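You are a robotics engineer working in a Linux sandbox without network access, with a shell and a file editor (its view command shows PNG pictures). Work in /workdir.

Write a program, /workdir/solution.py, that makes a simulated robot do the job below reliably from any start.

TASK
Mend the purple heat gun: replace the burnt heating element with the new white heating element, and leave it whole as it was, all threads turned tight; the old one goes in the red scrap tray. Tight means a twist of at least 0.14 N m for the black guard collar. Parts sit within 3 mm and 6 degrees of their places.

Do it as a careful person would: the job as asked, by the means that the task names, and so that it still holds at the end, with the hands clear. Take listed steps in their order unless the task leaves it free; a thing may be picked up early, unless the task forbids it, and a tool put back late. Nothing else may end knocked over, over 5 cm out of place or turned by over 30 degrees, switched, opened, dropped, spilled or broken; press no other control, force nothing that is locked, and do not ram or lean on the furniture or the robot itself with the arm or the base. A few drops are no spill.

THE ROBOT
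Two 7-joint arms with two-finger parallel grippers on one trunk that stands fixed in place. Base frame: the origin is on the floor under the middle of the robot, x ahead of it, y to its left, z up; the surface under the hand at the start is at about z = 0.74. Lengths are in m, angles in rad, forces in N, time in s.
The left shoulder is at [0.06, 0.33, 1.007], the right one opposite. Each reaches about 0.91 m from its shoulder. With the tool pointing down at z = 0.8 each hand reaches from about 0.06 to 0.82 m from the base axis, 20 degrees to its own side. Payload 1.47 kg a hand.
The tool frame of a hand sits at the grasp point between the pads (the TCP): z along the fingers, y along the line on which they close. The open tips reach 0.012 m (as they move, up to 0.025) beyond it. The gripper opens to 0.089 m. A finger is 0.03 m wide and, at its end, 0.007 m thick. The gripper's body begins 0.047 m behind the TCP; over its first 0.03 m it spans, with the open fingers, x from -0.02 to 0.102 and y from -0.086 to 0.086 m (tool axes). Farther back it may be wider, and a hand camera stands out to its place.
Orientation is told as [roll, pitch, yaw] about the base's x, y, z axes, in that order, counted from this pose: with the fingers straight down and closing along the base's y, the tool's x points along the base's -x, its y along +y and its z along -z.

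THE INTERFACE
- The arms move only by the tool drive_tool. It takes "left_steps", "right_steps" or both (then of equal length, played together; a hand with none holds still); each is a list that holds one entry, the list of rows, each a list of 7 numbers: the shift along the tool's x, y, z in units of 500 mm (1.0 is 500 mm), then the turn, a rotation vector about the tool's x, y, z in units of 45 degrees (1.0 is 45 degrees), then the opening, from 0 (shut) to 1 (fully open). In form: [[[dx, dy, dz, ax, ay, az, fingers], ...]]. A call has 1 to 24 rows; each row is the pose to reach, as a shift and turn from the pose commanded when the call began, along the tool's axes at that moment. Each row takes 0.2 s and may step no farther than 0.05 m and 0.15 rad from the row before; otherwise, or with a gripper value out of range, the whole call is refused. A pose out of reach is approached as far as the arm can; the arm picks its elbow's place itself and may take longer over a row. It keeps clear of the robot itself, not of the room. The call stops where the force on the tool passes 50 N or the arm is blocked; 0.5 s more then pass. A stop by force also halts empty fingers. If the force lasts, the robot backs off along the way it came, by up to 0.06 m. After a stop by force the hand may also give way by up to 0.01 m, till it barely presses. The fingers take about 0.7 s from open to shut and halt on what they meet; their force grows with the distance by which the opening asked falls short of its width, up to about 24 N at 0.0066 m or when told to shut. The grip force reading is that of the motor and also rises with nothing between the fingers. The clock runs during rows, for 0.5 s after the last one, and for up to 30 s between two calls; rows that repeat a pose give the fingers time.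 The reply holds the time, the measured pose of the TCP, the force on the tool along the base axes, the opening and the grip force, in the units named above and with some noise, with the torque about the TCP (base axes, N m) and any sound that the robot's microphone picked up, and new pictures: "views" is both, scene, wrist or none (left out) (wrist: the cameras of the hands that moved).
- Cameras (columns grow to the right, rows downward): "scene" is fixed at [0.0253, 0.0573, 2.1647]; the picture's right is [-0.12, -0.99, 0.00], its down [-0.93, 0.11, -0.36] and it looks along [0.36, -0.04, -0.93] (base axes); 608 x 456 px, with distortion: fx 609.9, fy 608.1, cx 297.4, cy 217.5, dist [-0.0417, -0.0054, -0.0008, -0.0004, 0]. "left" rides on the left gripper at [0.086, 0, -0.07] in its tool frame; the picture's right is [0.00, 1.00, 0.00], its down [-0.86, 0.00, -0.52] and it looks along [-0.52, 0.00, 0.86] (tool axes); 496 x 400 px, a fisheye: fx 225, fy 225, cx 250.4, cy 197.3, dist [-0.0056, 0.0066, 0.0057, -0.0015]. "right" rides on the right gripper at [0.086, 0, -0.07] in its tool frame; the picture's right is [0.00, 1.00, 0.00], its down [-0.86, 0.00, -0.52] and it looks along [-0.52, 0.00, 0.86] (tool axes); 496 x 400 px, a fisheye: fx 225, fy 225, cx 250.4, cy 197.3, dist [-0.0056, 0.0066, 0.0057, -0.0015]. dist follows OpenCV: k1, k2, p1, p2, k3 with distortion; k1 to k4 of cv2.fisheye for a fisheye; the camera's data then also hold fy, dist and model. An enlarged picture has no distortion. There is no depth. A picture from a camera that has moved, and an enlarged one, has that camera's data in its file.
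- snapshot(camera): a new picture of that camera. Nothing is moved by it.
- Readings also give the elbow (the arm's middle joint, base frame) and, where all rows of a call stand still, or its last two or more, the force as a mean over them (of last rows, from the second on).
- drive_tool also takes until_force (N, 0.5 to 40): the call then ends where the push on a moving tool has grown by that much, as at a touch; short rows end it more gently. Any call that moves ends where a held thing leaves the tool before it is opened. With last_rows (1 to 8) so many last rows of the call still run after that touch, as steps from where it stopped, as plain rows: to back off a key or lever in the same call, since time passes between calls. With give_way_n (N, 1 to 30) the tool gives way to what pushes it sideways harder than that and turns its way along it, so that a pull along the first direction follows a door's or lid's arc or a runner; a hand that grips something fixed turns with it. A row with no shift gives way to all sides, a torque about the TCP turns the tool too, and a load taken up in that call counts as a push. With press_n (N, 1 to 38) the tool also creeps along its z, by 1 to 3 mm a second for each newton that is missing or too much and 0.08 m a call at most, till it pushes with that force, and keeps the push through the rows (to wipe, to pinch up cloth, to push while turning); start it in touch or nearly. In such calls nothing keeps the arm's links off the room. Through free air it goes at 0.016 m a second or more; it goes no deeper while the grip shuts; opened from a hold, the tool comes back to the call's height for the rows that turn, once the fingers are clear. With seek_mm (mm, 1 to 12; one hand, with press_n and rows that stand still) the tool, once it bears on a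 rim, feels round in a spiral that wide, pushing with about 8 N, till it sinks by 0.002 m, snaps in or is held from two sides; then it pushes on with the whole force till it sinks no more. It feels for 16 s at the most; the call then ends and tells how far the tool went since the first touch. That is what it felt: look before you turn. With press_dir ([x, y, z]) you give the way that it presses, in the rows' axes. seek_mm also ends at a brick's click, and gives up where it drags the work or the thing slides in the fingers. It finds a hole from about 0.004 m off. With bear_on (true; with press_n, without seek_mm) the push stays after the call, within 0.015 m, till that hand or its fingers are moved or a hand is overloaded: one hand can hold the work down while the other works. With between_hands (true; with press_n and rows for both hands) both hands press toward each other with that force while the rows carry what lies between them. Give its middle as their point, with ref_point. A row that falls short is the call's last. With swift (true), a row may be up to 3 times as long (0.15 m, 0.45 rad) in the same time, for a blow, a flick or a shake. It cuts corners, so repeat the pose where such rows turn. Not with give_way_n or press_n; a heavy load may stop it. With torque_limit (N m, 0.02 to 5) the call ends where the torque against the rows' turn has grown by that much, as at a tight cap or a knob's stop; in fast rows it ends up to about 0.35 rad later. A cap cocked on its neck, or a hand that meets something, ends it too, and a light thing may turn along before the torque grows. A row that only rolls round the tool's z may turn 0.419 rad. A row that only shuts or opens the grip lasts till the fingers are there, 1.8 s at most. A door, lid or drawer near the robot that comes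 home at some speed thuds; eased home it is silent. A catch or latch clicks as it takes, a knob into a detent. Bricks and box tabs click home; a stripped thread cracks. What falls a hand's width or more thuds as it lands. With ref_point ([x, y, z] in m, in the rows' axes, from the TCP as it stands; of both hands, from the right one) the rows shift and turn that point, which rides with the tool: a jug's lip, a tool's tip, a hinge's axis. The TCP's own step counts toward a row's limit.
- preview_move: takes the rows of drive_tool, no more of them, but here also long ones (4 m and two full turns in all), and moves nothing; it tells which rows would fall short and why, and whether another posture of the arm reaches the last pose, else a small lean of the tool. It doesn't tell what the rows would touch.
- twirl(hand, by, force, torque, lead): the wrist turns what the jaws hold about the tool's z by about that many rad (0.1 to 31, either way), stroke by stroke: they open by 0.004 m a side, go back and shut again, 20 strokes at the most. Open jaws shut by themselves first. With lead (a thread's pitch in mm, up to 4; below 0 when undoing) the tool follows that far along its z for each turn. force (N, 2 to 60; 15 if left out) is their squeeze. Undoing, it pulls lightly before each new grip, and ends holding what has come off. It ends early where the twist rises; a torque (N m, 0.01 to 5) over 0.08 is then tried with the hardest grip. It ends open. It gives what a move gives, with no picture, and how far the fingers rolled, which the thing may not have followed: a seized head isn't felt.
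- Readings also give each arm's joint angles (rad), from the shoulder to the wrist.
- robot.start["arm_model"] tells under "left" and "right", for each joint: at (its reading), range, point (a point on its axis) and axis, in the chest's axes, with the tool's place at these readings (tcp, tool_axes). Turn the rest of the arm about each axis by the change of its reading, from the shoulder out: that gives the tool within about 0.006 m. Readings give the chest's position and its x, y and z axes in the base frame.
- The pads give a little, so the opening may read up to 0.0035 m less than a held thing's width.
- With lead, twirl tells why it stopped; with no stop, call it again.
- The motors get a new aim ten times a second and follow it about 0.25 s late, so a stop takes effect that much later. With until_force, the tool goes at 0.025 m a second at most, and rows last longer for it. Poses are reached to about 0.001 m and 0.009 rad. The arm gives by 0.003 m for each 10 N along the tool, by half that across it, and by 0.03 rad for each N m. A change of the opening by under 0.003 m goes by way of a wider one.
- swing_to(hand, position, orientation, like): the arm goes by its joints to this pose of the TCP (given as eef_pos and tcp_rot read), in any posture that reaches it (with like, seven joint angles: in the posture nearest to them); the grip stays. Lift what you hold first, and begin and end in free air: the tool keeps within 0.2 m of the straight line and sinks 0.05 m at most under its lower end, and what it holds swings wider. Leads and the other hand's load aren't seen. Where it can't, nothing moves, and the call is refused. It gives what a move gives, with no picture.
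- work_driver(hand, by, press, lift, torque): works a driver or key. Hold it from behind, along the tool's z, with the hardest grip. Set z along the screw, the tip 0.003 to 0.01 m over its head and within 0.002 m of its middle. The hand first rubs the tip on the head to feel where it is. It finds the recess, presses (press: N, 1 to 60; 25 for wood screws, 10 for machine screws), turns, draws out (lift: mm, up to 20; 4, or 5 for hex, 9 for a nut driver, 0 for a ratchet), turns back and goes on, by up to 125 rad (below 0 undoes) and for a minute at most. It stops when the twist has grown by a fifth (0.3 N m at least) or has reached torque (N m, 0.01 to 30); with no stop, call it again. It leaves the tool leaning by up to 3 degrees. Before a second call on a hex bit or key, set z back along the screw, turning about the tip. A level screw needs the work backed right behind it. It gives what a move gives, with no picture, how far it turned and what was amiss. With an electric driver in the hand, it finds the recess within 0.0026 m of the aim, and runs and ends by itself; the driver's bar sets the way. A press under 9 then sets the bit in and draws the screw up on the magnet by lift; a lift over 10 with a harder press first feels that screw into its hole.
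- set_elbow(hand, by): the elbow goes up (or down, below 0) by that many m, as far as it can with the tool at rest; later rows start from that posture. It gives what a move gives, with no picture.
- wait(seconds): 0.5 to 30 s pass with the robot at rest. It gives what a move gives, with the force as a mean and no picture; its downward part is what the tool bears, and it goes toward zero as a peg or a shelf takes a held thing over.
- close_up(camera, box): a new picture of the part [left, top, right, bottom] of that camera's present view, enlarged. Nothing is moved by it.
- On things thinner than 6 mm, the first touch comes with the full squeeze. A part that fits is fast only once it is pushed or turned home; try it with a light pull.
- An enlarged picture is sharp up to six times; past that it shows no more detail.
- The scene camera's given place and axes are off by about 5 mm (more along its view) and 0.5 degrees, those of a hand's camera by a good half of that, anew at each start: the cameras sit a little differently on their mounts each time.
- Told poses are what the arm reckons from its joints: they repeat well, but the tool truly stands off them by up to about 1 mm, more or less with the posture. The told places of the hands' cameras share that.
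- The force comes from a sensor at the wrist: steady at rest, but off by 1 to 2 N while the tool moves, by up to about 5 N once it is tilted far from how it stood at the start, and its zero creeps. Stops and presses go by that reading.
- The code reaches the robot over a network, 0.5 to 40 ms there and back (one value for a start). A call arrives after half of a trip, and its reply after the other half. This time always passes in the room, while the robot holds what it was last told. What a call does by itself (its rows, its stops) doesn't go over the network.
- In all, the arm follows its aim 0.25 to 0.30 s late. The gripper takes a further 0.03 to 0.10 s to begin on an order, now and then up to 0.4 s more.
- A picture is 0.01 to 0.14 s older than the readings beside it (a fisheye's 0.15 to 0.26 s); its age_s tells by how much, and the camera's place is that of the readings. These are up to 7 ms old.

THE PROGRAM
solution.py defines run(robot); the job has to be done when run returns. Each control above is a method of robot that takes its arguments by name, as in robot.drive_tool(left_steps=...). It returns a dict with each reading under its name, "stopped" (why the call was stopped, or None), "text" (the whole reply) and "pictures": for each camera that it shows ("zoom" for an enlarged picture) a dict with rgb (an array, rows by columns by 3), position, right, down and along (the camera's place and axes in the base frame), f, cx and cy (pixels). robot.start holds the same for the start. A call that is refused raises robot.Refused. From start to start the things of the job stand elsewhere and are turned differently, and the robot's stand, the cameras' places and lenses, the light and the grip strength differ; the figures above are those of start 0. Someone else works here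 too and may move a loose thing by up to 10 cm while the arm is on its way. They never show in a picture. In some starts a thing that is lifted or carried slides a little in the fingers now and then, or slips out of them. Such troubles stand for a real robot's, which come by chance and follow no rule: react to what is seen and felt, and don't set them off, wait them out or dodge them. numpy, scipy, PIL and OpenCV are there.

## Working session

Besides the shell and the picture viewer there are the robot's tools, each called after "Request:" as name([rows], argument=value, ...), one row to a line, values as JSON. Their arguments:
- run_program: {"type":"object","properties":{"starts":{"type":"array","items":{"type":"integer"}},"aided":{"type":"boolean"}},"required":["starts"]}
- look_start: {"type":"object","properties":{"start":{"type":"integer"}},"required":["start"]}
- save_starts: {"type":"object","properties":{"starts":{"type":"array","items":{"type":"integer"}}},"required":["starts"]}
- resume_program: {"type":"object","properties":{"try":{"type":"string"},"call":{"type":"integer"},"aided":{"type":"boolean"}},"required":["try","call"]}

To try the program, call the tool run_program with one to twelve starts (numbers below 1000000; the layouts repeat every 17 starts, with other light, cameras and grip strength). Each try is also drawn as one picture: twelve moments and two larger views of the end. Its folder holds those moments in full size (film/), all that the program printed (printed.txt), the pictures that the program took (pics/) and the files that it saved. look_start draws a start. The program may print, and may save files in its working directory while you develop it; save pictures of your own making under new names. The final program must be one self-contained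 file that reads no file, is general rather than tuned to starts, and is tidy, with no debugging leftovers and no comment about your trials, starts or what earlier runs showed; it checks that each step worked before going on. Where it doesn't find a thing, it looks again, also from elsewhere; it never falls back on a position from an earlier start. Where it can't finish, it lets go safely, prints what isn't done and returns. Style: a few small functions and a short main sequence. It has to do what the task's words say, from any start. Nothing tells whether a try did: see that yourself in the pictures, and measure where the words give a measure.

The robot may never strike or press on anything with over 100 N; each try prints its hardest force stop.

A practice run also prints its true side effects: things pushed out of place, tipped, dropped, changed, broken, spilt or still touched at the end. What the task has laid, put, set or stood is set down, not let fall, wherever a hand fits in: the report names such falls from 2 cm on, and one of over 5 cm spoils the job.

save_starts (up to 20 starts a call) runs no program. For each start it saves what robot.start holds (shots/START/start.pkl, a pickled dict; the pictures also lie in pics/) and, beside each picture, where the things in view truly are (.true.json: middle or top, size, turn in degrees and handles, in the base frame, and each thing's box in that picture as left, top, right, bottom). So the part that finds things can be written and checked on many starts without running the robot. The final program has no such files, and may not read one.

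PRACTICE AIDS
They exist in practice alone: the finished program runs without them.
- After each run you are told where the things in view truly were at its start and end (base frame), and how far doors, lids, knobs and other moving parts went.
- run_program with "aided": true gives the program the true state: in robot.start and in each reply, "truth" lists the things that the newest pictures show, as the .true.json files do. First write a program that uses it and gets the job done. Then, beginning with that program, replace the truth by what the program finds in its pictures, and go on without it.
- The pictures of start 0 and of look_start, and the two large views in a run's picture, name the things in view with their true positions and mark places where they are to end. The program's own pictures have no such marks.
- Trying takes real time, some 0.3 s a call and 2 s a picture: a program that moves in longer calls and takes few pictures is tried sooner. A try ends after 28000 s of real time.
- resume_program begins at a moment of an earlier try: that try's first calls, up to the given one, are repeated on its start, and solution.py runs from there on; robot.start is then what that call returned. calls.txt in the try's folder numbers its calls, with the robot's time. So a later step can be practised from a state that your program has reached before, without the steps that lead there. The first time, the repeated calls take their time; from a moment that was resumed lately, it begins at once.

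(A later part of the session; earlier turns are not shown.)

Request:
run_program(starts=[79,80,81,82,83,84,85,86,87,88,89,90], aided=true)

```text
start 79: the program ran to its end; ended at 760 s after 343 calls; force stops 0; side effects: none; picture: runs/033_start79/film.png
truly, at the start (base frame, m): steel nozzle tube middle [0.595, -0.08, 0.899], turned -90.0 degrees; white heating element middle [0.727, -0.121, 0.753], turned -52.0 degrees; black guard collar middle [0.595, -0.08, 0.87], turned -90.0 degrees; burnt heating element middle [0.595, -0.08, 0.89], turned -90.0 degrees; red scrap tray top [0.585, -0.375, 0.744], turned -90.0 degrees; purple heat gun middle [0.595, -0.137, 0.81], turned -90.0 degrees; spares block middle [0.585, 0.13, 0.749], turned -90.0 degrees
truly, at the end (base frame, m): steel nozzle tube middle [0.595, -0.081, 0.899], turned -115.0 degrees; white heating element middle [0.596, -0.081, 0.89], turned 90.0 degrees; black guard collar middle [0.596, -0.081, 0.87], turned -117.0 degrees; burnt heating element middle [0.584, -0.37, 0.757], turned -180.0 degrees; red scrap tray top [0.585, -0.375, 0.744], turned -90.0 degrees; red scrap tray middle [0.585, -0.375, 0.757], turned -90.0 degrees

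start 80: the program ran to its end; ended at 954 s after 435 calls; force stops 0; side effects: none; picture: runs/033_start80/film.png
truly, at the start (base frame, m): steel nozzle tube middle [0.545, -0.03, 0.899], turned -90.0 degrees; white heating element middle [0.537, 0.281, 0.753], turned -28.0 degrees; black guard collar middle [0.545, -0.03, 0.87], turned -90.0 degrees; burnt heating element middle [0.545, -0.03, 0.89], turned -90.0 degrees; red scrap tray top [0.535, -0.325, 0.744], turned -90.0 degrees; purple heat gun middle [0.545, -0.087, 0.81], turned -90.0 degrees; red scrap tray middle [0.535, -0.325, 0.757], turned -90.0 degrees; spares block middle [0.535, 0.18, 0.749], turned -90.0 degrees
truly, at the end (base frame, m): steel nozzle tube middle [0.546, -0.031, 0.899], turned -128.0 degrees; white heating element middle [0.546, -0.031, 0.89], turned 89.0 degrees; black guard collar middle [0.546, -0.031, 0.87], turned -127.0 degrees; burnt heating element middle [0.539, -0.321, 0.757], turned 180.0 degrees; red scrap tray top [0.535, -0.325, 0.744], turned -90.0 degrees; red scrap tray middle [0.535, -0.325, 0.757], turned -90.0 degrees
TROUBLE ('the element has come loose',) refit_tube call 280
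Trouble: the element has come loose

start 81: the program ran to its end; ended at 661 s after 281 calls; force stops 0; side effects: none; picture: runs/033_start81/film.png
truly, at the start (base frame, m): steel nozzle tube middle [0.545, -0.03, 0.899], turned -90.0 degrees; white heating element middle [0.605, 0.202, 0.753], turned -14.0 degrees; black guard collar middle [0.545, -0.03, 0.87], turned -90.0 degrees; burnt heating element middle [0.545, -0.03, 0.89], turned -90.0 degrees; red scrap tray top [0.535, -0.325, 0.744], turned -90.0 degrees; purple heat gun middle [0.545, -0.087, 0.81], turned -90.0 degrees; spares block middle [0.535, 0.18, 0.749], turned -90.0 degrees; red scrap tray middle [0.535, -0.325, 0.757], turned -90.0 degrees
truly, at the end (base frame, m): steel nozzle tube middle [0.546, -0.031, 0.899], turned -116.0 degrees; white heating element middle [0.546, -0.031, 0.89], turned 90.0 degrees; black guard collar middle [0.546, -0.031, 0.87], turned -127.0 degrees; burnt heating element middle [0.536, -0.318, 0.757], turned -179.0 degrees; red scrap tray top [0.535, -0.325, 0.744], turned -90.0 degrees; red scrap tray middle [0.535, -0.325, 0.757], turned -90.0 degrees

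start 82: the program ran to its end; ended at 682 s after 288 calls; force stops 0; side effects: none; picture: runs/033_start82/film.png
truly, at the start (base frame, m): steel nozzle tube middle [0.595, 0.12, 0.899], turned -90.0 degrees; white heating element middle [0.423, 0.183, 0.753], turned -102.0 degrees; black guard collar middle [0.595, 0.12, 0.87], turned -90.0 degrees; burnt heating element middle [0.595, 0.12, 0.89], turned -90.0 degrees; red scrap tray top [0.585, -0.175, 0.744], turned -90.0 degrees; red scrap tray middle [0.585, -0.175, 0.757], turned -90.0 degrees; purple heat gun middle [0.595, 0.063, 0.81], turned -90.0 degrees
truly, at the end (base frame, m): steel nozzle tube middle [0.595, 0.119, 0.899], turned -66.0 degrees; white heating element middle [0.595, 0.119, 0.89], turned 90.0 degrees; black guard collar middle [0.595, 0.119, 0.87], turned 85.0 degrees; burnt heating element middle [0.586, -0.172, 0.757], turned 180.0 degrees; red scrap tray top [0.585, -0.175, 0.744], turned -90.0 degrees; spares block middle [0.585, 0.33, 0.749], turned -90.0 degrees

start 83: the program ran to its end; ended at 702 s after 304 calls; force stops 0; side effects: none; picture: runs/033_start83/film.png
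truly, at the start (base frame, m): steel nozzle tube middle [0.545, 0.02, 0.899], turned -90.0 degrees; white heating element middle [0.423, 0.24, 0.753], turned -55.0 degrees; black guard collar middle [0.545, 0.02, 0.87], turned -90.0 degrees; burnt heating element middle [0.545, 0.02, 0.89], turned -90.0 degrees; red scrap tray top [0.535, -0.275, 0.744], turned -90.0 degrees; purple heat gun middle [0.545, -0.036, 0.81], turned -90.0 degrees; red scrap tray middle [0.535, -0.275, 0.757], turned -90.0 degrees; spares block middle [0.516, 0.239, 0.749], turned -61.0 degrees
truly, at the end (base frame, m): steel nozzle tube middle [0.545, 0.019, 0.899], turned -72.0 degrees; white heating element middle [0.545, 0.019, 0.89], turned 91.0 degrees; black guard collar middle [0.545, 0.019, 0.87], turned 87.0 degrees; burnt heating element middle [0.534, -0.271, 0.757], turned -180.0 degrees; red scrap tray top [0.535, -0.275, 0.744], turned -90.0 degrees; red scrap tray middle [0.535, -0.275, 0.757], turned -90.0 degrees; spares block middle [0.516, 0.239, 0.749], turned -61.0 degrees

start 84: the program ran to its end; ended at 1300 s after 620 calls; force stops 0; side effects: none; picture: runs/033_start84/film.png
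truly, at the start (base frame, m): steel nozzle tube middle [0.645, -0.03, 0.899], turned -90.0 degrees; white heating element middle [0.592, 0.27, 0.753], turned -44.0 degrees; black guard collar middle [0.645, -0.03, 0.87], turned -90.0 degrees; burnt heating element middle [0.645, -0.03, 0.89], turned -90.0 degrees; red scrap tray top [0.635, -0.325, 0.744], turned -90.0 degrees
truly, at the end (base frame, m): steel nozzle tube middle [0.475, -0.211, 0.773], turned -87.0 degrees; white heating element middle [0.475, -0.092, 0.753], turned -180.0 degrees; black guard collar middle [0.475, 0.088, 0.755], turned -93.0 degrees; burnt heating element middle [0.636, -0.319, 0.757], turned -180.0 degrees; red scrap tray top [0.635, -0.325, 0.744], turned -90.0 degrees; purple heat gun middle [0.644, -0.086, 0.81], turned -90.0 degrees; red scrap tray middle [0.635, -0.325, 0.757], turned -90.0 degrees; spares block middle [0.635, 0.18, 0.749], turned -90.0 degrees; heat gun leaflet middle [0.863, 0.131, 0.873], turned -92.0 degrees
TROUBLE ('the white element does not come to lie handy',) fetch<plug_in call 321
Trouble: the white element does not come to lie handy
TROUBLE ('the white element does not come to lie handy',) fetch<plug_in call 454
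Trouble: the white element does not come to lie handy
TROUBLE ('the white element does not come to lie handy',) fetch<plug_in call 585
Trouble: the white element does not come to lie handy
CAP

start 85: the program ran to its end; ended at 639 s after 276 calls; force stops 0; side effects: none; picture: runs/033_start85/film.png
truly, at the start (base frame, m): steel nozzle tube middle [0.595, -0.08, 0.899], turned -90.0 degrees; white heating element middle [0.503, -0.054, 0.753], turned -177.0 degrees; black guard collar middle [0.595, -0.08, 0.87], turned -90.0 degrees; burnt heating element middle [0.595, -0.08, 0.89], turned -90.0 degrees; red scrap tray top [0.585, -0.375, 0.744], turned -90.0 degrees; purple heat gun middle [0.595, -0.137, 0.81], turned -90.0 degrees; spares block middle [0.585, 0.13, 0.749], turned -90.0 degrees; red scrap tray middle [0.585, -0.375, 0.757], turned -90.0 degrees
truly, at the end (base frame, m): steel nozzle tube middle [0.596, -0.081, 0.899], turned -110.0 degrees; white heating element middle [0.596, -0.081, 0.89], turned 90.0 degrees; black guard collar middle [0.596, -0.081, 0.87], turned -117.0 degrees; burnt heating element middle [0.585, -0.37, 0.757], turned -180.0 degrees; red scrap tray top [0.585, -0.375, 0.744], turned -90.0 degrees; red scrap tray middle [0.585, -0.375, 0.757], turned -90.0 degrees

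start 86: the program ran to its end; ended at 746 s after 312 calls; force stops 0; side effects: none; picture: runs/033_start86/film.png
truly, at the start (base frame, m): steel nozzle tube middle [0.545, 0.02, 0.899], turned -90.0 degrees; white heating element middle [0.429, -0.053, 0.753], turned -174.0 degrees; black guard collar middle [0.545, 0.02, 0.87], turned -90.0 degrees; burnt heating element middle [0.545, 0.02, 0.89], turned -90.0 degrees; red scrap tray top [0.535, -0.275, 0.744], turned -90.0 degrees; purple heat gun middle [0.545, -0.036, 0.81], turned -90.0 degrees; red scrap tray middle [0.535, -0.275, 0.757], turned -90.0 degrees; spares block middle [0.535, 0.23, 0.749], turned -90.0 degrees
truly, at the end (base frame, m): steel nozzle tube middle [0.545, 0.019, 0.899], turned -68.0 degrees; white heating element middle [0.545, 0.019, 0.89], turned 90.0 degrees; black guard collar middle [0.545, 0.019, 0.87], turned 82.0 degrees; burnt heating element middle [0.537, -0.268, 0.757], turned 180.0 degrees; red scrap tray top [0.535, -0.275, 0.744], turned -90.0 degrees; red scrap tray middle [0.535, -0.275, 0.757], turned -90.0 degrees

start 87: the program ran to its end; ended at 1803 s after 620 calls; force stops 0; side effects: hg nozzle on the floor; picture: runs/033_start87/film.png
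truly, at the start (base frame, m): steel nozzle tube middle [0.545, 0.07, 0.899], turned -90.0 degrees; white heating element middle [0.359, 0.208, 0.753], turned 89.0 degrees; black guard collar middle [0.545, 0.07, 0.87], turned -90.0 degrees; burnt heating element middle [0.545, 0.07, 0.89], turned -90.0 degrees; red scrap tray top [0.535, -0.225, 0.744], turned -90.0 degrees; purple heat gun middle [0.545, 0.014, 0.81], turned -90.0 degrees; red scrap tray middle [0.535, -0.225, 0.757], turned -90.0 degrees
truly, at the end (base frame, m): steel nozzle tube middle [-0.055, -0.483, 0.033], turned -82.0 degrees; white heating element middle [0.545, 0.069, 0.89], turned 90.0 degrees; black guard collar middle [0.376, 0.21, 0.755], turned 90.0 degrees; burnt heating element middle [0.536, -0.221, 0.757], turned 180.0 degrees; red scrap tray top [0.535, -0.225, 0.744], turned -90.0 degrees; red scrap tray middle [0.535, -0.225, 0.757], turned -90.0 degrees; black tool battery middle [0.755, -0.35, 0.766], turned -76.0 degrees; spares block middle [0.535, 0.28, 0.749], turned -90.0 degrees
TROUBLE ('the tube slipped out of the fingers',) lose<drive<travel<over_gun<put_on<refit_tube call 224
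Trouble: the tube slipped out of the fingers
TROUBLE ('the tube is not to be seen',) search<recover call 328
Trouble: the tube is not to be seen
TROUBLE ('the tube is not to be seen',) search<recover call 433
Trouble: the tube is not to be seen
CAP

start 88: the program ran to its end; ended at 677 s after 287 calls; force stops 0; side effects: none; picture: runs/033_start88/film.png
truly, at the start (base frame, m): steel nozzle tube middle [0.645, 0.07, 0.899], turned -90.0 degrees; white heating element middle [0.53, 0.375, 0.753], turned 3.0 degrees; black guard collar middle [0.645, 0.07, 0.87], turned -90.0 degrees; red scrap tray top [0.635, -0.225, 0.744], turned -90.0 degrees; purple heat gun middle [0.645, 0.013, 0.81], turned -90.0 degrees; red scrap tray middle [0.635, -0.225, 0.757], turned -90.0 degrees
truly, at the end (base frame, m): steel nozzle tube middle [0.645, 0.069, 0.899], turned -84.0 degrees; white heating element middle [0.645, 0.069, 0.89], turned 91.0 degrees; black guard collar middle [0.645, 0.069, 0.87], turned 80.0 degrees; burnt heating element middle [0.634, -0.219, 0.757], turned 180.0 degrees; red scrap tray top [0.635, -0.225, 0.744], turned -90.0 degrees

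start 89: the program ran to its end; ended at 712 s after 308 calls; force stops 0; side effects: none; picture: runs/033_start89/film.png
truly, at the start (base frame, m): steel nozzle tube middle [0.495, -0.08, 0.899], turned -90.0 degrees; white heating element middle [0.387, -0.164, 0.753], turned -82.0 degrees; black guard collar middle [0.495, -0.08, 0.87], turned -90.0 degrees; burnt heating element middle [0.495, -0.08, 0.89], turned -90.0 degrees; red scrap tray top [0.485, -0.375, 0.744], turned -90.0 degrees; red scrap tray middle [0.485, -0.375, 0.757], turned -90.0 degrees; purple heat gun middle [0.495, -0.137, 0.81], turned -90.0 degrees; spares block middle [0.485, 0.13, 0.749], turned -90.0 degrees
truly, at the end (base frame, m): steel nozzle tube middle [0.495, -0.081, 0.899], turned -124.0 degrees; white heating element middle [0.496, -0.081, 0.89], turned -90.0 degrees; black guard collar middle [0.496, -0.081, 0.87], turned -130.0 degrees; burnt heating element middle [0.485, -0.371, 0.757], turned -180.0 degrees; red scrap tray top [0.485, -0.375, 0.744], turned -90.0 degrees; red scrap tray middle [0.485, -0.375, 0.757], turned -90.0 degrees

start 90: the program ran to its end; ended at 885 s after 395 calls; force stops 0; side effects: none; picture: runs/033_start90/film.png
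truly, at the start (base frame, m): steel nozzle tube middle [0.545, -0.03, 0.899], turned -90.0 degrees; white heating element middle [0.438, -0.104, 0.753], turned 20.0 degrees; black guard collar middle [0.545, -0.03, 0.87], turned -90.0 degrees; burnt heating element middle [0.545, -0.03, 0.89], turned -90.0 degrees; red scrap tray top [0.535, -0.325, 0.744], turned -90.0 degrees; purple heat gun middle [0.545, -0.087, 0.81], turned -90.0 degrees; spares block middle [0.535, 0.18, 0.749], turned -90.0 degrees; red scrap tray middle [0.535, -0.325, 0.757], turned -90.0 degrees; heat gun leaflet middle [0.706, 0.269, 0.873], turned -92.0 degrees
truly, at the end (base frame, m): steel nozzle tube middle [0.545, -0.031, 0.899], turned -137.0 degrees; white heating element middle [0.546, -0.031, 0.89], turned 90.0 degrees; black guard collar middle [0.546, -0.031, 0.87], turned -127.0 degrees; burnt heating element middle [0.534, -0.319, 0.757], turned -180.0 degrees; red scrap tray top [0.535, -0.325, 0.744], turned -90.0 degrees; red scrap tray middle [0.535, -0.325, 0.757], turned -90.0 degrees
TROUBLE ('the element has come loose',) refit_tube call 258
Trouble: the element has come loose
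```

```bash
cd /workdir; awk '/step 1/,/step 2/' runs/033_start84/log.txt | cut -c1-190; awk '/step 5/,/TROUBLE/' runs/033_start84/log.txt | cut -c1-190 | head -50
```

```text
== step 1 lay out the white element call 42 t 59.1
   travel l [0.525 0.071 1.025] [0.   0.   0.09] 36s [ 0.3  0.2  0.3  1.7 -0.1  1.3 -2.5] search<lay_out
011 t68 l white  0.34 [0.6574, 0.0354, 0.7511] d[132.9 -35.7  -3.9] [-89.8  -3.8   0. ] err [  65.4 -234.6   -1.9] tilt 90 yaw -44.0 | 5s spy<search<lay_out
012 t68 l white  0.15 [0.6596, 0.0328, 0.7567] d[ 2.2 -2.6  1.7] [-88.4  -3.7   0. ] err [  67.6 -237.2    3.7] tilt 90 yaw -44.0 | 4s spy<search<lay_out
   travel l [0.485 0.12  1.025] [0.   0.   0.14] 10s [ 0.2 -0.   0.2  1.9  0.   1.3 -2.5] search<lay_out
013 t78 l white  0.40 [0.5766, 0.255, 0.7559] d[ 92.  135.    0.9] [-134.1   -4.4    0. ] err [-15.4 -15.    2.9] tilt 90 yaw -44.0 | 5s spy<search<lay_out
014 t78 l white  1.10 [0.5907, 0.2698, 0.7549] d[14.1 14.8 -0.1] [46.7  0.2 -0. ] err [-1.3 -0.2  1.9] tilt 90 yaw -44.0 | 4s spy<search<lay_out
   travel l [0.587 0.266 0.822] [ 0.    0.   -2.33] 16s [ 0.1  0.4  0.   2.  -0.   0.8  0.9] close_in<pick<lay_out
015 t103 l white  0.16 [0.6066, 0.2671, 0.753] d[15.9 -2.7 -2. ] [-164.4   -3.4   -5.5] err [-79.4 -27.9  -0. ] tilt 90 yaw 113.0 | 4s confirm<close_in<pick<lay_out
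   travel l [0.591 0.27  1.025] [0.   0.   0.49] 14s [ 0.1  0.2  0.   1.6  0.   1.3 -2.5] search<pick<lay_out
016 t118 l white  0.79 [0.6846, 0.295, 0.7562] d[93.9 25.2  1.2] [23.7  4.9 -0. ] err [-4.4 -1.   3.2] tilt 90 yaw 113.0 | 5s spy<search<pick<lay_out
017 t118 l white  1.19 [0.6887, 0.2967, 0.7556] d[4.1 1.7 0.6] [23.8  0.1 -0. ] err [-0.3  0.7  2.6] tilt 90 yaw 113.0 | 4s spy<search<pick<lay_out
   travel l [0.678 0.292 0.823] [ 0.    0.   -2.73] 15s [ 0.1  0.7 -0.   1.5  0.   0.9  0.5] close_in<pick<lay_out
018 t143 l white  1.37 [0.6892, 0.2958, 0.7543] d[ 0.5 -0.9 -0.7] [ 23.5   0.5 -71.9] err [ 0.2 -0.2  1.3] tilt 90 yaw 113.0 | 4s confirm<close_in<pick<lay_out
   grasp l white element [0.68, 0.2867, 0.7716] [-0.28  0.    3.55] open 0.0252 load 0.2 room 0.0200 clutter 46
   travel l [ 0.47  -0.102  0.834] [ 0.28  0.01 -1.57] 15s [ 0.9  0.5 -0.   1.9 -0.3  0.7  2.7] set_down<put_aside<lay_out
019 t169 l white  1.26 [0.476, -0.0893, 0.8178] d[ 0.9  0.5 13.7] [ -0.1   0.5 124.4] err [-0.   0.7  0.8] tilt 90 yaw -180.0 | 2s measure_hold<set_down<put_aside<lay_out
020 t169 l white  1.25 [0.4759, -0.0893, 0.8184] d[-0.1  0.1  0.6] [-0.1  0.1 -1. ] err [-0.1  0.7  1.4] tilt 90 yaw -180.0 | 1s measure_hold<set_down<put_aside<lay_out
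   touch True l [0.4688, -0.1016, 0.771] open 0.0252 set_down<put_aside<lay_out
== step 2 unscrew the collar call 89 t 187.4
== step 5 plug in the white element call 190 t 449.3
   travel r [ 0.479 -0.101  0.822] [-0.28  0.   -1.57] 11s [ 0.1  0.4  0.4  1.9 -0.   1.1 -1.1] close_in<pick<fetch<plug_in
031 t462 r white  1.13 [0.478, -0.0874, 0.7542] d[ 3.5  1.9 -0.8] [ 89.1  -0.4 -56. ] err [-1.   2.6  1.2] tilt 90 yaw 180.0 | 4s confirm<close_in<pick<fetch<plug_in
   grasp r white element [0.4825, -0.0995, 0.7716] [-0.28  0.   -1.59] open 0.0252 load -0.6 room 0.0200 clutter 46
   travel r [ 0.469 -0.102  0.835] [ 0.28 -0.   -1.57] 14s [ 0.1  0.1  0.4  2.4 -0.5  0.4 -0.7] set_down<put_aside<fetch<plug_in
032 t486 r white  0.68 [0.4744, -0.0864, 0.814] d[-0.3  3.6  9.7] [ -0.5  -0.9 140. ] err [-0.6  5.6  4. ] tilt 85 yaw 178.0 | 4s measure_hold<set_down<put_aside<fetch<plug_in
033 t486 r white  1.08 [0.4751, -0.0901, 0.8107] d[ 0.7 -3.7 -3.3] [-2.9  2.4  6.1] err [0.1 1.9 0.7] tilt 85 yaw 178.0 | 1s measure_hold<set_down<put_aside<fetch<plug_in
   touch True r [0.4697, -0.1042, 0.7775] open 0.0255 set_down<put_aside<fetch<plug_in
   travel r [ 0.475 -0.102  0.821] [-0.    0.   -1.59] 13s [ 0.1  0.3  0.4  2.2 -0.2  0.7 -0.9] close_in<pick<fetch<plug_in
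034 t516 r white  1.09 [0.4723, -0.0899, 0.7542] d[-3.  -0.  -0.8] [88.8 -0.5 -1.5] err [0.3 2.1 1.2] tilt 90 yaw 179.0 | 4s confirm<close_in<pick<fetch<plug_in
   grasp r white element [0.472, -0.1019, 0.7711] [ 0.    0.   -1.59] open 0.0261 load -0.7 room 0.0200 clutter 46
   travel r [ 0.474 -0.102  0.835] [ 0.   -0.01 -1.57] 3s [ 0.1  0.2  0.4  2.2 -0.2  0.8 -1. ] set_down<put_aside<fetch<plug_in
035 t528 r white  0.91 [0.4738, -0.0895, 0.8173] d[-0.7  0.1 13.4] [ 0.3 -0.3  0. ] err [-0.2  2.5  0.3] tilt 89 yaw -180.0 | 2s measure_hold<set_down<put_aside<fetch<plug_in
036 t528 r white  0.96 [0.4738, -0.0893, 0.8177] d[0.  0.2 0.4] [ 0.1 -0.1  1.8] err [-0.2  2.7  0.7] tilt 89 yaw -180.0 | 1s measure_hold<set_down<put_aside<fetch<plug_in
   touch True r [0.4755, -0.1029, 0.7708] open 0.0255 set_down<put_aside<fetch<plug_in
   travel r [ 0.475 -0.102  0.821] [ 0.    0.   -1.58] 1s [ 0.1  0.3  0.4  2.2 -0.2  0.7 -0.9] close_in<pick<fetch<plug_in
037 t544 r white  1.12 [0.4753, -0.0902, 0.7539] d[ 0.5  0.  -1.1] [ 89.4  -0.5 -10.7] err [0.3 2.8 0.9] tilt 90 yaw 180.0 | 4s confirm<close_in<pick<fetch<plug_in
   grasp r white element [0.4752, -0.1022, 0.7708] [-0.01 -0.   -1.58] open 0.0255 load -0.7 room 0.0200 clutter 46
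   travel r [ 0.475 -0.102  0.835] [ 0.   -0.01 -1.57] 3s [ 0.1  0.2  0.4  2.2 -0.2  0.7 -1. ] set_down<put_aside<fetch<plug_in
038 t556 r white  0.94 [0.4733, -0.0907, 0.8167] d[-0.8 -0.2 13. ] [  0.   -0.4 170. ] err [0.3 2.3 0.7] tilt 90 yaw -180.0 | 3s measure_hold<set_down<put_aside<fetch<plug_in
039 t556 r white  1.02 [0.473, -0.0905, 0.8181] d[-0.4  0.2  1.4] [-0.1 -0.2 -0.2] err [-0.   2.5  1.1] tilt 90 yaw -180.0 | 1s measure_hold<set_down<put_aside<fetch<plug_in
   touch True r [0.4755, -0.1017, 0.7711] open 0.0252 set_down<put_aside<fetch<plug_in
   travel r [ 0.474 -0.102  0.822] [-0.    0.   -1.57] 1s [ 0.1  0.2  0.4  2.2 -0.2  0.7 -1. ] close_in<pick<fetch<plug_in
040 t573 r white  1.09 [0.4747, -0.09, 0.7536] d[ 0.6  0.  -1.4] [ 90.   -0.5 -10.7] err [0.7 2.  0.6] tilt 90 yaw -180.0 | 4s confirm<close_in<pick<fetch<plug_in
   grasp r white element [0.4747, -0.102, 0.7705] [-0.    0.   -1.58] open 0.0255 load -0.8 room 0.0200 clutter 46
   travel r [ 0.474 -0.102  0.835] [ 0.   -0.01 -1.57] 3s [ 0.1  0.2  0.4  2.2 -0.2  0.7 -1. ] set_down<put_aside<fetch<plug_in
041 t584 r white  0.90 [0.4725, -0.0894, 0.8176] d[-1.4 -0.1 13.3] [  0.4  -0.5 169.9] err [-0.5  2.6  0.6] tilt 89 yaw -180.0 | 3s measure_hold<set_down<put_aside<fetch<plug_in
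042 t584 r white  0.99 [0.4726, -0.0894, 0.8177] d[0.1 0.  0.1] [ 0.1 -0.1  0.8] err [-0.4  2.6  0.7] tilt 89 yaw -180.0 | 1s measure_hold<set_down<put_aside<fetch<plug_in
   touch True r [0.4763, -0.1027, 0.7707] open 0.0252 set_down<put_aside<fetch<plug_in
   travel r [ 0.475 -0.103  0.82 ] [-0.    0.   -1.57] 1s [ 0.1  0.3  0.4  2.2 -0.2  0.7 -1. ] close_in<pick<fetch<plug_in
043 t602 r white  1.09 [0.4752, -0.0906, 0.7536] d[ 0.2  0.3 -1.4] [ 90.   -0.4 -10.5] err [0.2 2.4 0.6] tilt 90 yaw -180.0 | 4s confirm<close_in<pick<fetch<plug_in
   grasp r white element [0.4752, -0.1026, 0.7705] [ 0.01  0.   -1.58] open 0.0255 load -0.6 room 0.0200 clutter 46
   travel r [ 0.475 -0.102  0.836] [ 0.   -0.01 -1.57] 4s [ 0.1  0.2  0.4  2.2 -0.2  0.8 -1. ] set_down<put_aside<fetch<plug_in
044 t614 r white  0.93 [0.4737, -0.0894, 0.8173] d[-0.8  0.2 13.8] [  0.1  -0.4 169.4] err [-0.3  1.6  0.3] tilt 89 yaw -179.0 | 2s measure_hold<set_down<put_aside<fetch<plug_in
045 t614 r white  0.99 [0.4737, -0.089, 0.8176] d[0.  0.4 0.4] [-0.  -0.4 -1.1] err [-0.3  2.   0.6] tilt 89 yaw -180.0 | 1s measure_hold<set_down<put_aside<fetch<plug_in
   touch True r [0.4759, -0.1027, 0.7716] open 0.0255 set_down<put_aside<fetch<plug_in
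   travel r [ 0.475 -0.102  0.821] [-0.    0.   -1.57] 1s [ 0.1  0.3  0.4  2.2 -0.2  0.7 -1. ] close_in<pick<fetch<plug_in
046 t632 r white  1.10 [0.4746, -0.0902, 0.7537] d[-0.1  0.1 -1.3] [ 90.3  -0.4 -10.4] err [-0.4  2.8  0.7] tilt 90 yaw -180.0 | 4s confirm<close_in<pick<fetch<plug_in
   grasp r white element [0.4746, -0.1022, 0.7706] [ 0.    0.   -1.57] open 0.0255 load -0.5 room 0.0200 clutter 46
   travel r [ 0.474 -0.102  0.835] [ 0.   -0.   -1.57] 4s [ 0.1  0.2  0.4  2.2 -0.1  0.7 -1. ] set_down<put_aside<fetch<plug_in
047 t643 r white  0.91 [0.4735, -0.0897, 0.815] d[-1.1 -0.3 11.1] [  0.   -0.4 169.7] err [-0.5  1.3  0. ] tilt 90 yaw -180.0 | 3s measure_hold<set_down<put_aside<fetch<plug_in
048 t643 r white  1.01 [0.4733, -0.0893, 0.8156] d[-0.2  0.4  0.5] [-0.2 -0.4 -0.8] err [-0.7  2.7  0.6] tilt 90 yaw -180.0 | 1s measure_hold<set_down<put_aside<fetch<plug_in
   touch True r [0.4759, -0.1021, 0.7727] open 0.0252 set_down<put_aside<fetch<plug_in
   travel r [ 0.475 -0.102  0.821] [-0.    0.   -1.57] 1s [ 0.1  0.3  0.4  2.2 -0.2  0.7 -1. ] close_in<pick<fetch<plug_in
049 t661 r white  1.11 [0.4745, -0.0902, 0.7532] d[-0.   0.2 -1.8] [ 90.1  -0.3 -10. ] err [-0.5  2.8  0.2] tilt 90 yaw -180.0 | 4s confirm<close_in<pick<fetch<plug_in
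   grasp r white element [0.4746, -0.1022, 0.7702] [ 0.    0.   -1.57] open 0.0252 load -0.7 room 0.0200 clutter 46
   travel r [ 0.474 -0.102  0.835] [ 0.   -0.   -1.57] 4s [ 0.1  0.2  0.4  2.2 -0.1  0.7 -1. ] set_down<put_aside<fetch<plug_in
050 t675 r white  0.95 [0.4733, -0.0907, 0.8178] d[-0.9 -0.7 13.8] [ -0.2  -0.5 169.9] err [ 0.3  1.3 -0.2] tilt 90 yaw -180.0 | 3s measure_hold<set_down<put_aside<fetch<plug_in
051 t675 r white  0.99 [0.4732, -0.0902, 0.8185] d[-0.1  0.5  0.7] [ 0.1 -0.4 -0.6] err [0.2 2.8 1.5] tilt 90 yaw -180.0 | 1s measure_hold<set_down<put_aside<fetch<plug_in
   touch True r [0.4763, -0.1021, 0.7705] open 0.0252 set_down<put_aside<fetch<plug_in
```

```bash
cd /workdir; awk '/step 6/,/not to be seen/' runs/033_start87/log.txt | cut -c1-190 | head -24; grep -h -B3 "TROUBLE.*slipped" runs/0{26,29,30,31,32,33}*/log.txt | grep -v "^--" | cut -c1-170 | grep ">>\|TROUBLE"
```

```text
== step 6 put the tube back call 207 t 465.9
   travel l [0.545 0.07  0.977] [0.   0.   0.11] 118s [ 0.3  0.3  0.3  1.7 -0.1  1.2 -2.5] over_gun<sight<put_on<refit_tube
037 t475 l white  0.84 [0.5444, 0.0696, 0.8895] d[-0.5 -0.5  0. ] [-0.  0.  0.] err [-0.6  0.6 -0.5] tilt 0 yaw 90.0 | 1s sight<put_on<refit_tube
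   travel l [0.376 0.06  0.841] [ 0.    0.   -0.11] 12s [ 0.3  0.   0.4  2.4 -0.   0.7 -2.5] close_in<pick<fetch<put_on<refit_tube
038 t489 l tube 1.78 [0.3757, 0.0594, 0.7729] d[-0.  -0.5 -2.1] [-0.  0.  0.] err [-0.3 -0.6 -0.1] tilt 0 yaw -84.0 | 1s confirm<close_in<pick<fetch<put_on<refit_tube
   grasp l tube [0.3757, 0.0594, 0.7899] [ 0.    0.   -0.11] open 0.032 load 0.3 room 0.0200 clutter 41
   >> 498.9 left ['heard: thud'] drive<rise<travel<over_gun<put_on<refit_tube
   >> 500.1 left ['heard: thud, thud', 'stopped in row 3 (left hand): the held thing left the tool'] drive<travel<over_gun<put_on<refit_tube
TROUBLE ('the tube slipped out of the fingers',) lose<drive<travel<over_gun<put_on<refit_tube call 224
   travel l [0.544 0.07  1.012] [0.   0.   0.11] 5s [ 0.3 -0.1  0.3  2.   0.   1.2 -2.6] over_gun<put_on<refit_tube
Trouble: the tube slipped out of the fingers
   travel l [0.544 0.07  1.012] [0.   0.   0.11] 2s [ 0.3  0.3  0.3  1.6 -0.1  1.3 -2.5] over_gun<fell_back<search<recover
039 t502 l tube 0.32 [0.5476, 0.0576, 0.8975] d[  3.2 -12.  -33.5] [10.   9.8  0. ] err [602.6 540.6 864.5] tilt 0 yaw -82.0 | 1s fell_back<search<recover
   travel l [0.427 0.064 1.025] [ 0.    0.   -0.03] 3s [ 0.3 -0.1  0.3  2.   0.   1.3 -2.6] search<recover
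040 t505 l tube 0.93 [0.3703, 0.1956, 0.771] d[-56.9 131.8  -4. ] [-0.  0.  0.] err [425.3 678.6 738. ] tilt 0 yaw -82.0 | 5s spy<search<recover
041 t505 l tube 0.68 [0.5024, 0.0877, 0.7579] d[  0.8  -4.2 -17.1] [-95.    2.5 -89.8] err [557.4 570.7 724.9] tilt 0 yaw -82.0 | 4s spy<search<recover
042 t505 l tube 0.42 [0.4976, -0.0458, 0.7621] d[ 24.2   3.7 -12.9] [85.   2.6 90.2] err [552.6 437.2 729.1] tilt 0 yaw -82.0 | 3s spy<search<recover
043 t505 l tube 0.71 [0.5721, 0.1384, 0.7605] d[ 13.    1.  -14.5] [89.5  8.7 90.1] err [627.1 621.4 727.5] tilt 0 yaw -82.0 | 3s spy<search<recover
   travel l [0.384 0.12  1.025] [0.   0.   0.03] 16s [ 0.3 -0.3  0.3  2.2  0.1  1.3 -2.6] search<recover
044 t522 l tube 0.91 [0.367, 0.2013, 0.771] d[-17.4  81.3  -4. ] [-0.  0.  0.] err [422.  684.3 738. ] tilt 0 yaw -82.0 | 5s spy<search<recover
045 t522 l tube 0.84 [0.251, 0.1389, 0.7609] d[ -2.2   1.3 -14.1] [179.6  87.5   0.4] err [306.  621.9 727.9] tilt 0 yaw -82.0 | 4s spy<search<recover
046 t522 l tube 0.72 [0.5002, 0.0886, 0.7593] d[ -2.9  -4.8 -15.7] [-91.9   1.4 -90. ] err [555.2 571.6 726.3] tilt 0 yaw -82.0 | 4s spy<search<recover
047 t522 l tube 0.75 [0.2824, 0.0146, 0.7598] d[ 14.7  -9.8 -15.2] [-96.4 -44.9 -94.5] err [337.4 497.6 726.8] tilt 0 yaw -82.0 | 3s spy<search<recover
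   travel l [0.604 0.12  1.025] [0.   0.   0.23] 17s [ 0.2  0.4  0.2  1.4 -0.1  1.4 -2.5] search<recover
   >> 281.9 left ['heard: thud', 'stopped in row 8 (left hand): the held thing left the tool'] drive<lower<travel<set_down<put_aside<take_off
TROUBLE ('the tube slipped out of the fingers',) lose<drive<lower<travel<set_down<put_aside<take_off call 117
TROUBLE ('the white element slipped out of the fingers',) lose<drive<plug_in call 323
   >> 1165.3 right ['heard: thud', 'stopped in row 7 (right hand): the held thing left the tool'] drive<rise<travel<plug_in
TROUBLE ('the white element slipped out of the fingers',) lose<drive<rise<travel<plug_in call 484
   >> 273.3 left ['heard: thud', 'stopped in row 6 (left hand): the held thing left the tool'] drive<travel<set_down<put_aside<take_off
TROUBLE ('the tube slipped out of the fingers',) lose<drive<travel<set_down<put_aside<take_off call 124
   >> 454.9 right ['stopped in row 6 (right hand): the held thing left the tool'] drive<rise<travel<plug_in
TROUBLE ('the white element slipped out of the fingers',) lose<drive<rise<travel<plug_in call 203
   >> 585.1 right ['stopped in row 6 (right hand): the held thing left the tool'] drive<rise<travel<over_gun<put_on<refit_collar
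TROUBLE ('the collar slipped out of the fingers',) lose<drive<rise<travel<over_gun<put_on<refit_collar call 261
   >> 254.1 left ['stopped in row 4 (left hand): the held thing left the tool'] drive<travel<set_down<put_aside<take_off
TROUBLE ('the tube slipped out of the fingers',) lose<drive<travel<set_down<put_aside<take_off call 108
   >> 270.0 left ['heard: thud', 'stopped in row 6 (left hand): the held thing left the tool'] drive<travel<set_down<put_aside<take_off
TROUBLE ('the tube slipped out of the fingers',) lose<drive<travel<set_down<put_aside<take_off call 120
   >> 498.9 left ['heard: thud'] drive<rise<travel<over_gun<put_on<refit_tube
   >> 500.1 left ['heard: thud, thud', 'stopped in row 3 (left hand): the held thing left the tool'] drive<travel<over_gun<put_on<refit_tube
TROUBLE ('the tube slipped out of the fingers',) lose<drive<travel<over_gun<put_on<refit_tube call 224
```

```bash
cd /workdir; awk '/step 6/,/step 7/' runs/033_start80/log.txt | cut -c1-185 | head -70; echo; awk '/step 6/,/step 7/' runs/033_start90/log.txt | cut -c1-185 | head -24
```

```text
== step 6 put the tube back call 226 t 519.4
   travel r [ 0.546 -0.03   0.977] [ 0.    0.   -0.05] 4s [ 0.3  0.4  0.3  1.6 -0.1  1.2 -2.5] over_gun<sight<put_on<refit_tube
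042 t524 r white  0.78 [0.5469, -0.0297, 0.8895] d[0.7 0.3 0. ] [-0.  0.  0.] err [ 0.9  0.3 -0.5] tilt 0 yaw 90.0 | 1s sight<put_on<refit_tube
   travel r [ 0.377 -0.15   0.84 ] [ 0.    0.   -0.08] 12s [ 0.3 -0.1  0.2  2.6  0.1  0.7 -2.6] close_in<pick<fetch<put_on<refit_tube
043 t538 r tube 1.53 [0.377, -0.1493, 0.773] d[ 0.2  0.3 -2. ] [-0.  0.  0.] err [ 2.  -0.3 -0. ] tilt 0 yaw -98.0 | 1s confirm<close_in<pick<fetch<put_on<refit_tube
   grasp r tube [0.377, -0.1493, 0.79] [-0.    0.   -0.08] open 0.0329 load 0.4 room 0.0200 clutter 732
   travel r [ 0.547 -0.03   1.012] [ 0.    0.   -0.05] 6s [ 0.3  0.3  0.3  1.5 -0.1  1.3 -2.5] over_gun<put_on<refit_tube
044 t549 r tube 1.37 [0.5478, -0.03, 0.9954] d[-0.2 -0.1 14. ] [ 0.6 -0.   4.6] err [1.8 0.  0.4] tilt 1 yaw -96.0 | 1s measure_hold<insert<put_on<refit_tube
045 t549 r tube 1.61 [0.5474, -0.0303, 0.9956] d[-0.4 -0.3  0.2] [-0. -0. -0.] err [ 1.4 -0.3  0.6] tilt 1 yaw -96.0 | 1s measure_hold<insert<put_on<refit_tube
   aim [0.5477, -0.0288, 0.9157] [-0.011  0.007 -0.05 ]
   touch True r [0.5486, -0.0283, 0.9201] open 0.0329 sink<insert<put_on<refit_tube
   >> 570.0 right ['heard: pop'] drive<insert<put_on<refit_tube
   touch True r [0.5471, -0.028, 0.9205] open 0.0329 sink<insert<put_on<refit_tube
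   touch True r [0.5486, -0.0286, 0.9198] open 0.0329 sink<insert<put_on<refit_tube
   touch True r [0.5484, -0.0279, 0.9199] open 0.0329 sink<insert<put_on<refit_tube
   touch True r [0.5488, -0.0291, 0.9163] open 0.0329 sink<insert<put_on<refit_tube
   travel r [ 0.547 -0.03   0.977] [ 0.    0.   -0.05] 3s [ 0.3  0.4  0.3  1.6 -0.1  1.2 -2.5] over_gun<sight<refit_tube
046 t607 r tube 1.45 [0.5479, -0.0298, 0.8991] d[ 0.9 -0.1  0.1] [-0.  0.  0.] err [1.9 0.2 0.1] tilt 0 yaw -96.0 | 1s sight<refit_tube
TROUBLE ('the element has come loose',) refit_tube call 280
Trouble: the element has come loose
== step 6 put the tube back call 283 t 611.1
   travel r [ 0.548 -0.03   0.966] [ 0.    0.   -0.05] 3s [ 0.3  0.4  0.3  1.6 -0.1  1.2 -2.5] close_in<pick<take_off<refit_tube
047 t615 r tube 1.64 [0.5473, -0.0295, 0.8996] d[-0.6  0.2  0.5] [0.7 0.4 0. ] err [1.3 0.5 0.6] tilt 0 yaw -96.0 | 1s confirm<close_in<pick<take_off<refit_tube
   grasp r tube [0.5473, -0.0295, 0.9166] [ 0.    0.   -0.04] open 0.0329 load 0.2 room -0.0214 clutter 732
   travel r [0.378 0.03  0.854] [ 0.  -0.  -0.2] 12s [ 0.4  0.2  0.4  2.2 -0.1  0.8 -2. ] set_down<put_aside<take_off<refit_tube
048 t634 r tube 1.46 [0.3783, 0.0302, 0.8387] d[ 0.2 -0.  14.2] [-0.2 -0.5 -0. ] err [1.3 0.2 0.7] tilt 1 yaw -105.0 | 2s measure_hold<set_down<put_aside<take_off<refit_tube
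049 t634 r tube 1.62 [0.3784, 0.0302, 0.8389] d[0.1 0.1 0.2] [0. 0. 0.] err [ 1.4 -0.8  0.9] tilt 1 yaw -105.0 | 1s measure_hold<set_down<put_aside<take_off<refit_tube
   touch True r [0.3786, 0.0303, 0.7898] open 0.0329 set_down<put_aside<take_off<refit_tube
   travel l [0.548 0.031 0.868] [ 0.   -0.9  -1.57] 16s [ 0.4  0.4 -0.1  2.   1.3  0.9  0.9] gun_held<pick<fetch<plug_in<refit_tube
   travel r [ 0.537 -0.03   0.965] [ 0.   -0.61  0.  ] 6s [ 0.1  0.1  0.5  2.2 -0.8  0.5 -1.9] close_in<pick<fetch<plug_in<refit_tube
050 t684 r white  1.05 [0.546, -0.0302, 0.8898] d[-0.9 -0.5  0.3] [-0.4  0.1  0. ] err [ 0.  -0.2  0.8] tilt 0 yaw 90.0 | 1s confirm<close_in<pick<fetch<plug_in<refit_tube
   >> 690.2 right ['heard: snap'] drive<fingers<grasp<close_in<pick<fetch<plug_in<refi
   grasp r white element [0.5362, -0.0303, 0.9157] [-0.   -0.61  0.  ] open 0.026 load 0.1 room -0.0227 clutter 732
   >> 692.2 right ['heard: pop'] drive<draw_off<close_in<pick<fetch<plug_in<refit_tub
051 t708 r white  1.09 [0.5474, -0.031, 0.9357] d[ 1.  -1.  13.6] [ -0.1   0.4 178.9] err [ 0.4 -0.  -0.3] tilt 0 yaw 90.0 | 2s measure_hold<plug_in<refit_tube
052 t708 r white  1.28 [0.5475, -0.031, 0.9355] d[ 0.   0.  -0.2] [-0.1 -0.   0.2] err [ 0.5  0.  -0.5] tilt 0 yaw 90.0 | 1s measure_hold<plug_in<refit_tube
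   travel r [ 0.563 -0.03   0.97 ] [ 0.   -0.61  0.01] 10s [ 0.1  0.1  0.5  2.1 -0.8  0.6 -2. ] plug_in<refit_tube
053 t718 r socket 1.73 [0.546, -0.03, 0.8709] d[-1.9 -0.3  0.9] [-0.  0. -1.]  | 0s plug_in<refit_tube
054 t718 r white  1.14 [0.5736, -0.0302, 0.9437] d[-0.5  0.3 15. ] [-0.1 -0.2  0. ] err [ 0.6 -0.2  0.7] tilt 0 yaw 90.0 | 2s measure_hold<plug_in<refit_tube
055 t718 r white  1.28 [0.5734, -0.0302, 0.9437] d[-0.2 -0.1 -0. ] [-0.   0.1  0.1] err [ 0.4 -0.2  0.7] tilt 0 yaw 90.0 | 1s measure_hold<plug_in<refit_tube
   aim [0.5353, -0.0294, 0.9162] [-0.012 -0.614  0.001]
056 t725 r white  1.08 [0.5459, -0.03, 0.9199] d[ 0.3 -0.3 12.9] [  0.1   2.1 179.2] err [ 0.9 -1.  -0.1] tilt 0 yaw 90.0 | 3s measure_hold<insert<plug_in<refit_tube
057 t725 r white  1.27 [0.5461, -0.0301, 0.9201] d[ 0.2 -0.1  0.2] [-0.1  1.6  0.1] err [ 1.1 -1.1  0.1] tilt 0 yaw 90.0 | 1s measure_hold<insert<plug_in<refit_tube
   aim [0.5345, -0.0289, 0.917] [-0.015 -0.623  0.002]
   >> 734.4 right ['heard: snap'] drive<touch<sink<insert<plug_in<refit_tube
   touch True r [0.5346, -0.0299, 0.916] open 0.026 sink<insert<plug_in<refit_tube
   touch True r [0.5352, -0.0295, 0.9161] open 0.026 plug_in<refit_tube
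   travel r [ 0.548 -0.03   0.977] [ 0.    0.   -0.05] 7s [ 0.2  0.4  0.5  1.6 -0.2  1.2 -2.4] over_gun<sight<put_on<refit_tube
058 t746 r white  0.76 [0.5468, -0.0299, 0.8895] d[-1.1 -0.2  0. ] [-0.  0.  0.] err [ 0.8  0.1 -0.5] tilt 0 yaw 89.0 | 1s sight<put_on<refit_tube
   travel r [0.378 0.03  0.841] [0.   0.   0.25] 12s [ 0.3  0.3  0.6  2.2 -0.2  0.8 -2.4] close_in<pick<fetch<put_on<refit_tube
059 t759 r tube 0.15 [0.3622, 0.0421, 0.7717] d[-16.   12.   -3.3] [-0.  0.  0.] err [  6.2 -35.9  -1.3] tilt 0 yaw -105.0 | 2s confirm<close_in<pick<fetch<put_on<refit_tube
   travel l [0.378 0.03  1.025] [ 0.    0.   -0.16] 66s [ 0.3 -0.1  0.4  2.   0.1  1.3 -2.6] search<pick<fetch<put_on<refit_tube
060 t772 l tube 1.36 [0.3554, 0.0791, 0.7721] d[-22.8  48.9  -2.9] [-0.  0.  0.] err [-0.6  1.1 -0.9] tilt 0 yaw -105.0 | 5s spy<search<pick<fetch<put_on<refit_tube
061 t772 l tube 1.69 [0.3557, 0.079, 0.7712] d[ 0.3 -0.1 -3.8] [-0.  0.  0.] err [-0.3  1.  -1.8] tilt 0 yaw -105.0 | 4s spy<search<pick<fetch<put_on<refit_tube
   travel r [0.356 0.079 0.838] [0.   0.   0.34] 14s [ 0.9  0.3  0.   2.1 -0.   0.8 -2.5] close_in<pick<fetch<put_on<refit_tube
062 t799 r tube 1.59 [0.3577, 0.0777, 0.773] d[ 2.  -1.3 -2. ] [-0.  0.  0.] err [ 1.7 -0.3 -0. ] tilt 0 yaw -105.0 | 2s confirm<close_in<pick<fetch<put_on<refit_tube
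   grasp r tube [0.3577, 0.0777, 0.79] [0.   0.   0.34] open 0.0324 load 0.4 room 0.0200 clutter 70
   travel r [ 0.547 -0.03   1.012] [ 0.    0.   -0.05] 6s [ 0.7  0.3 -0.2  1.5  0.1  1.3 -2.6] over_gun<put_on<refit_tube
063 t810 r tube 1.40 [0.5473, -0.0308, 0.9957] d[ 0.1 -1.1 14.5] [0.4 0.1 0. ] err [1.3 0.2 0.7] tilt 0 yaw -128.0 | 2s measure_hold<insert<put_on<refit_tube
064 t810 r tube 1.60 [0.5468, -0.0306, 0.9958] d[-0.5  0.1  0. ] [-0.1 -0.  -0. ] err [1.8 0.4 0.8] tilt 0 yaw -127.0 | 1s measure_hold<insert<put_on<refit_tube
   aim [0.5474, -0.0295, 0.916] [-0.005 -0.001 -0.049]
   touch True r [0.5476, -0.0292, 0.9166] open 0.0324 sink<insert<put_on<refit_tube
   travel r [ 0.547 -0.03   0.977] [ 0.    0.   -0.05] 3s [ 0.6  0.3 -0.1  1.6  0.   1.2 -2.6] over_gun<sight<refit_tube
065 t829 r tube 1.41 [0.547, -0.0297, 0.8987] d[ 0.3  0.2 -0.3] [-0.  0.  0.] err [ 1.   0.3 -0.3] tilt 0 yaw -128.0 | 1s sight<refit_tube
== step 7 screw the collar on tight call 393 t 832.7

== step 6 put the tube back call 220 t 515.2
   travel r [ 0.545 -0.029  0.977] [ 0.    0.   -0.04] 4s [ 0.2  0.4  0.5  1.6 -0.2  1.2 -2.4] over_gun<sight<put_on<refit_tube
049 t519 r white  0.87 [0.5437, -0.0288, 0.8895] d[-1.5  0.2  0. ] [-0.  0.  0.] err [-1.3  1.2 -0.5] tilt 0 yaw 90.0 | 1s sight<put_on<refit_tube
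   travel r [0.376 0.03  0.841] [0.   0.   0.25] 12s [ 0.3  0.3  0.6  2.2 -0.2  0.8 -2.4] close_in<pick<fetch<put_on<refit_tube
050 t533 r tube 1.71 [0.3756, 0.0295, 0.7721] d[-0.7 -0.3 -2.9] [-0.  0.  0.] err [ 0.6  0.5 -0.9] tilt 0 yaw -98.0 | 1s confirm<close_in<pick<fetch<put_on<refit_tube
   grasp r tube [0.3756, 0.0295, 0.7891] [ 0.   -0.    0.25] open 0.0323 load -0.0 room 0.0200 clutter 1234
   travel r [ 0.544 -0.029  1.012] [ 0.    0.   -0.04] 6s [ 0.2  0.4  0.5  1.5 -0.2  1.3 -2.4] over_gun<put_on<refit_tube
051 t546 r tube 1.52 [0.5454, -0.0273, 0.9955] d[ 0.1  1.3 14.6] [-0.1  0.5 -0. ] err [ 0.4  0.7 -0.5] tilt 0 yaw -114.0 | 1s measure_hold<insert<put_on<refit_tube
052 t546 r tube 1.66 [0.5449, -0.027, 0.9954] d[-0.5  0.3 -0.1] [ 0.1  0.1 -0. ] err [ 0.9  1.  -0.6] tilt 0 yaw -114.0 | 1s measure_hold<insert<put_on<refit_tube
   aim [0.5432, -0.0301, 0.9163] [ 0.001 -0.012 -0.038]
   touch True r [0.5429, -0.0297, 0.9199] open 0.0323 sink<insert<put_on<refit_tube
   >> 567.3 right ['heard: pop'] drive<insert<put_on<refit_tube
   touch True r [0.5433, -0.0301, 0.9198] open 0.0323 sink<insert<put_on<refit_tube
   touch True r [0.5447, -0.0308, 0.916] open 0.0323 sink<insert<put_on<refit_tube
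   travel r [ 0.544 -0.029  0.977] [ 0.    0.   -0.04] 3s [ 0.1  0.4  0.5  1.6 -0.2  1.2 -2.4] over_gun<sight<refit_tube
053 t581 r tube 1.59 [0.5449, -0.0296, 0.8985] d[ 1.1 -0.8 -0.5] [-0.  0.  0.] err [-0.1  1.4 -0.5] tilt 0 yaw -114.0 | 1s sight<refit_tube
TROUBLE ('the element has come loose',) refit_tube call 258
Trouble: the element has come loose
== step 6 put the tube back call 261 t 584.8
   travel r [ 0.545 -0.03   0.965] [ 0.    0.   -0.05] 2s [ 0.1  0.4  0.5  1.6 -0.2  1.2 -2.4] close_in<pick<take_off<refit_tube
054 t588 r tube 1.69 [0.5445, -0.0294, 0.8988] d[-0.4  0.2  0.4] [0.1 1.  0. ] err [-0.5  1.6 -0.2] tilt 0 yaw -114.0 | 1s confirm<close_in<pick<take_off<refit_tube
   grasp r tube [0.5445, -0.0294, 0.9158] [ 0.   -0.   -0.04] open 0.0323 load 0.4 room -0.0214 clutter 1234
   travel r [0.374 0.03  0.855] [ 0.   -0.02 -0.2 ] 13s [ 0.3  0.2  0.6  2.2 -0.2  0.8 -1.9] set_down<put_aside<take_off<refit_tube
055 t611 r tube 1.57 [0.3758, 0.0308, 0.8379] d[ 0.6  0.9 13.8] [-0.2 -0.5  2.5] err [ 0.8  0.8 -0.1] tilt 1 yaw -121.0 | 2s measure_hold<set_down<put_aside<take_off<refit_tube
```

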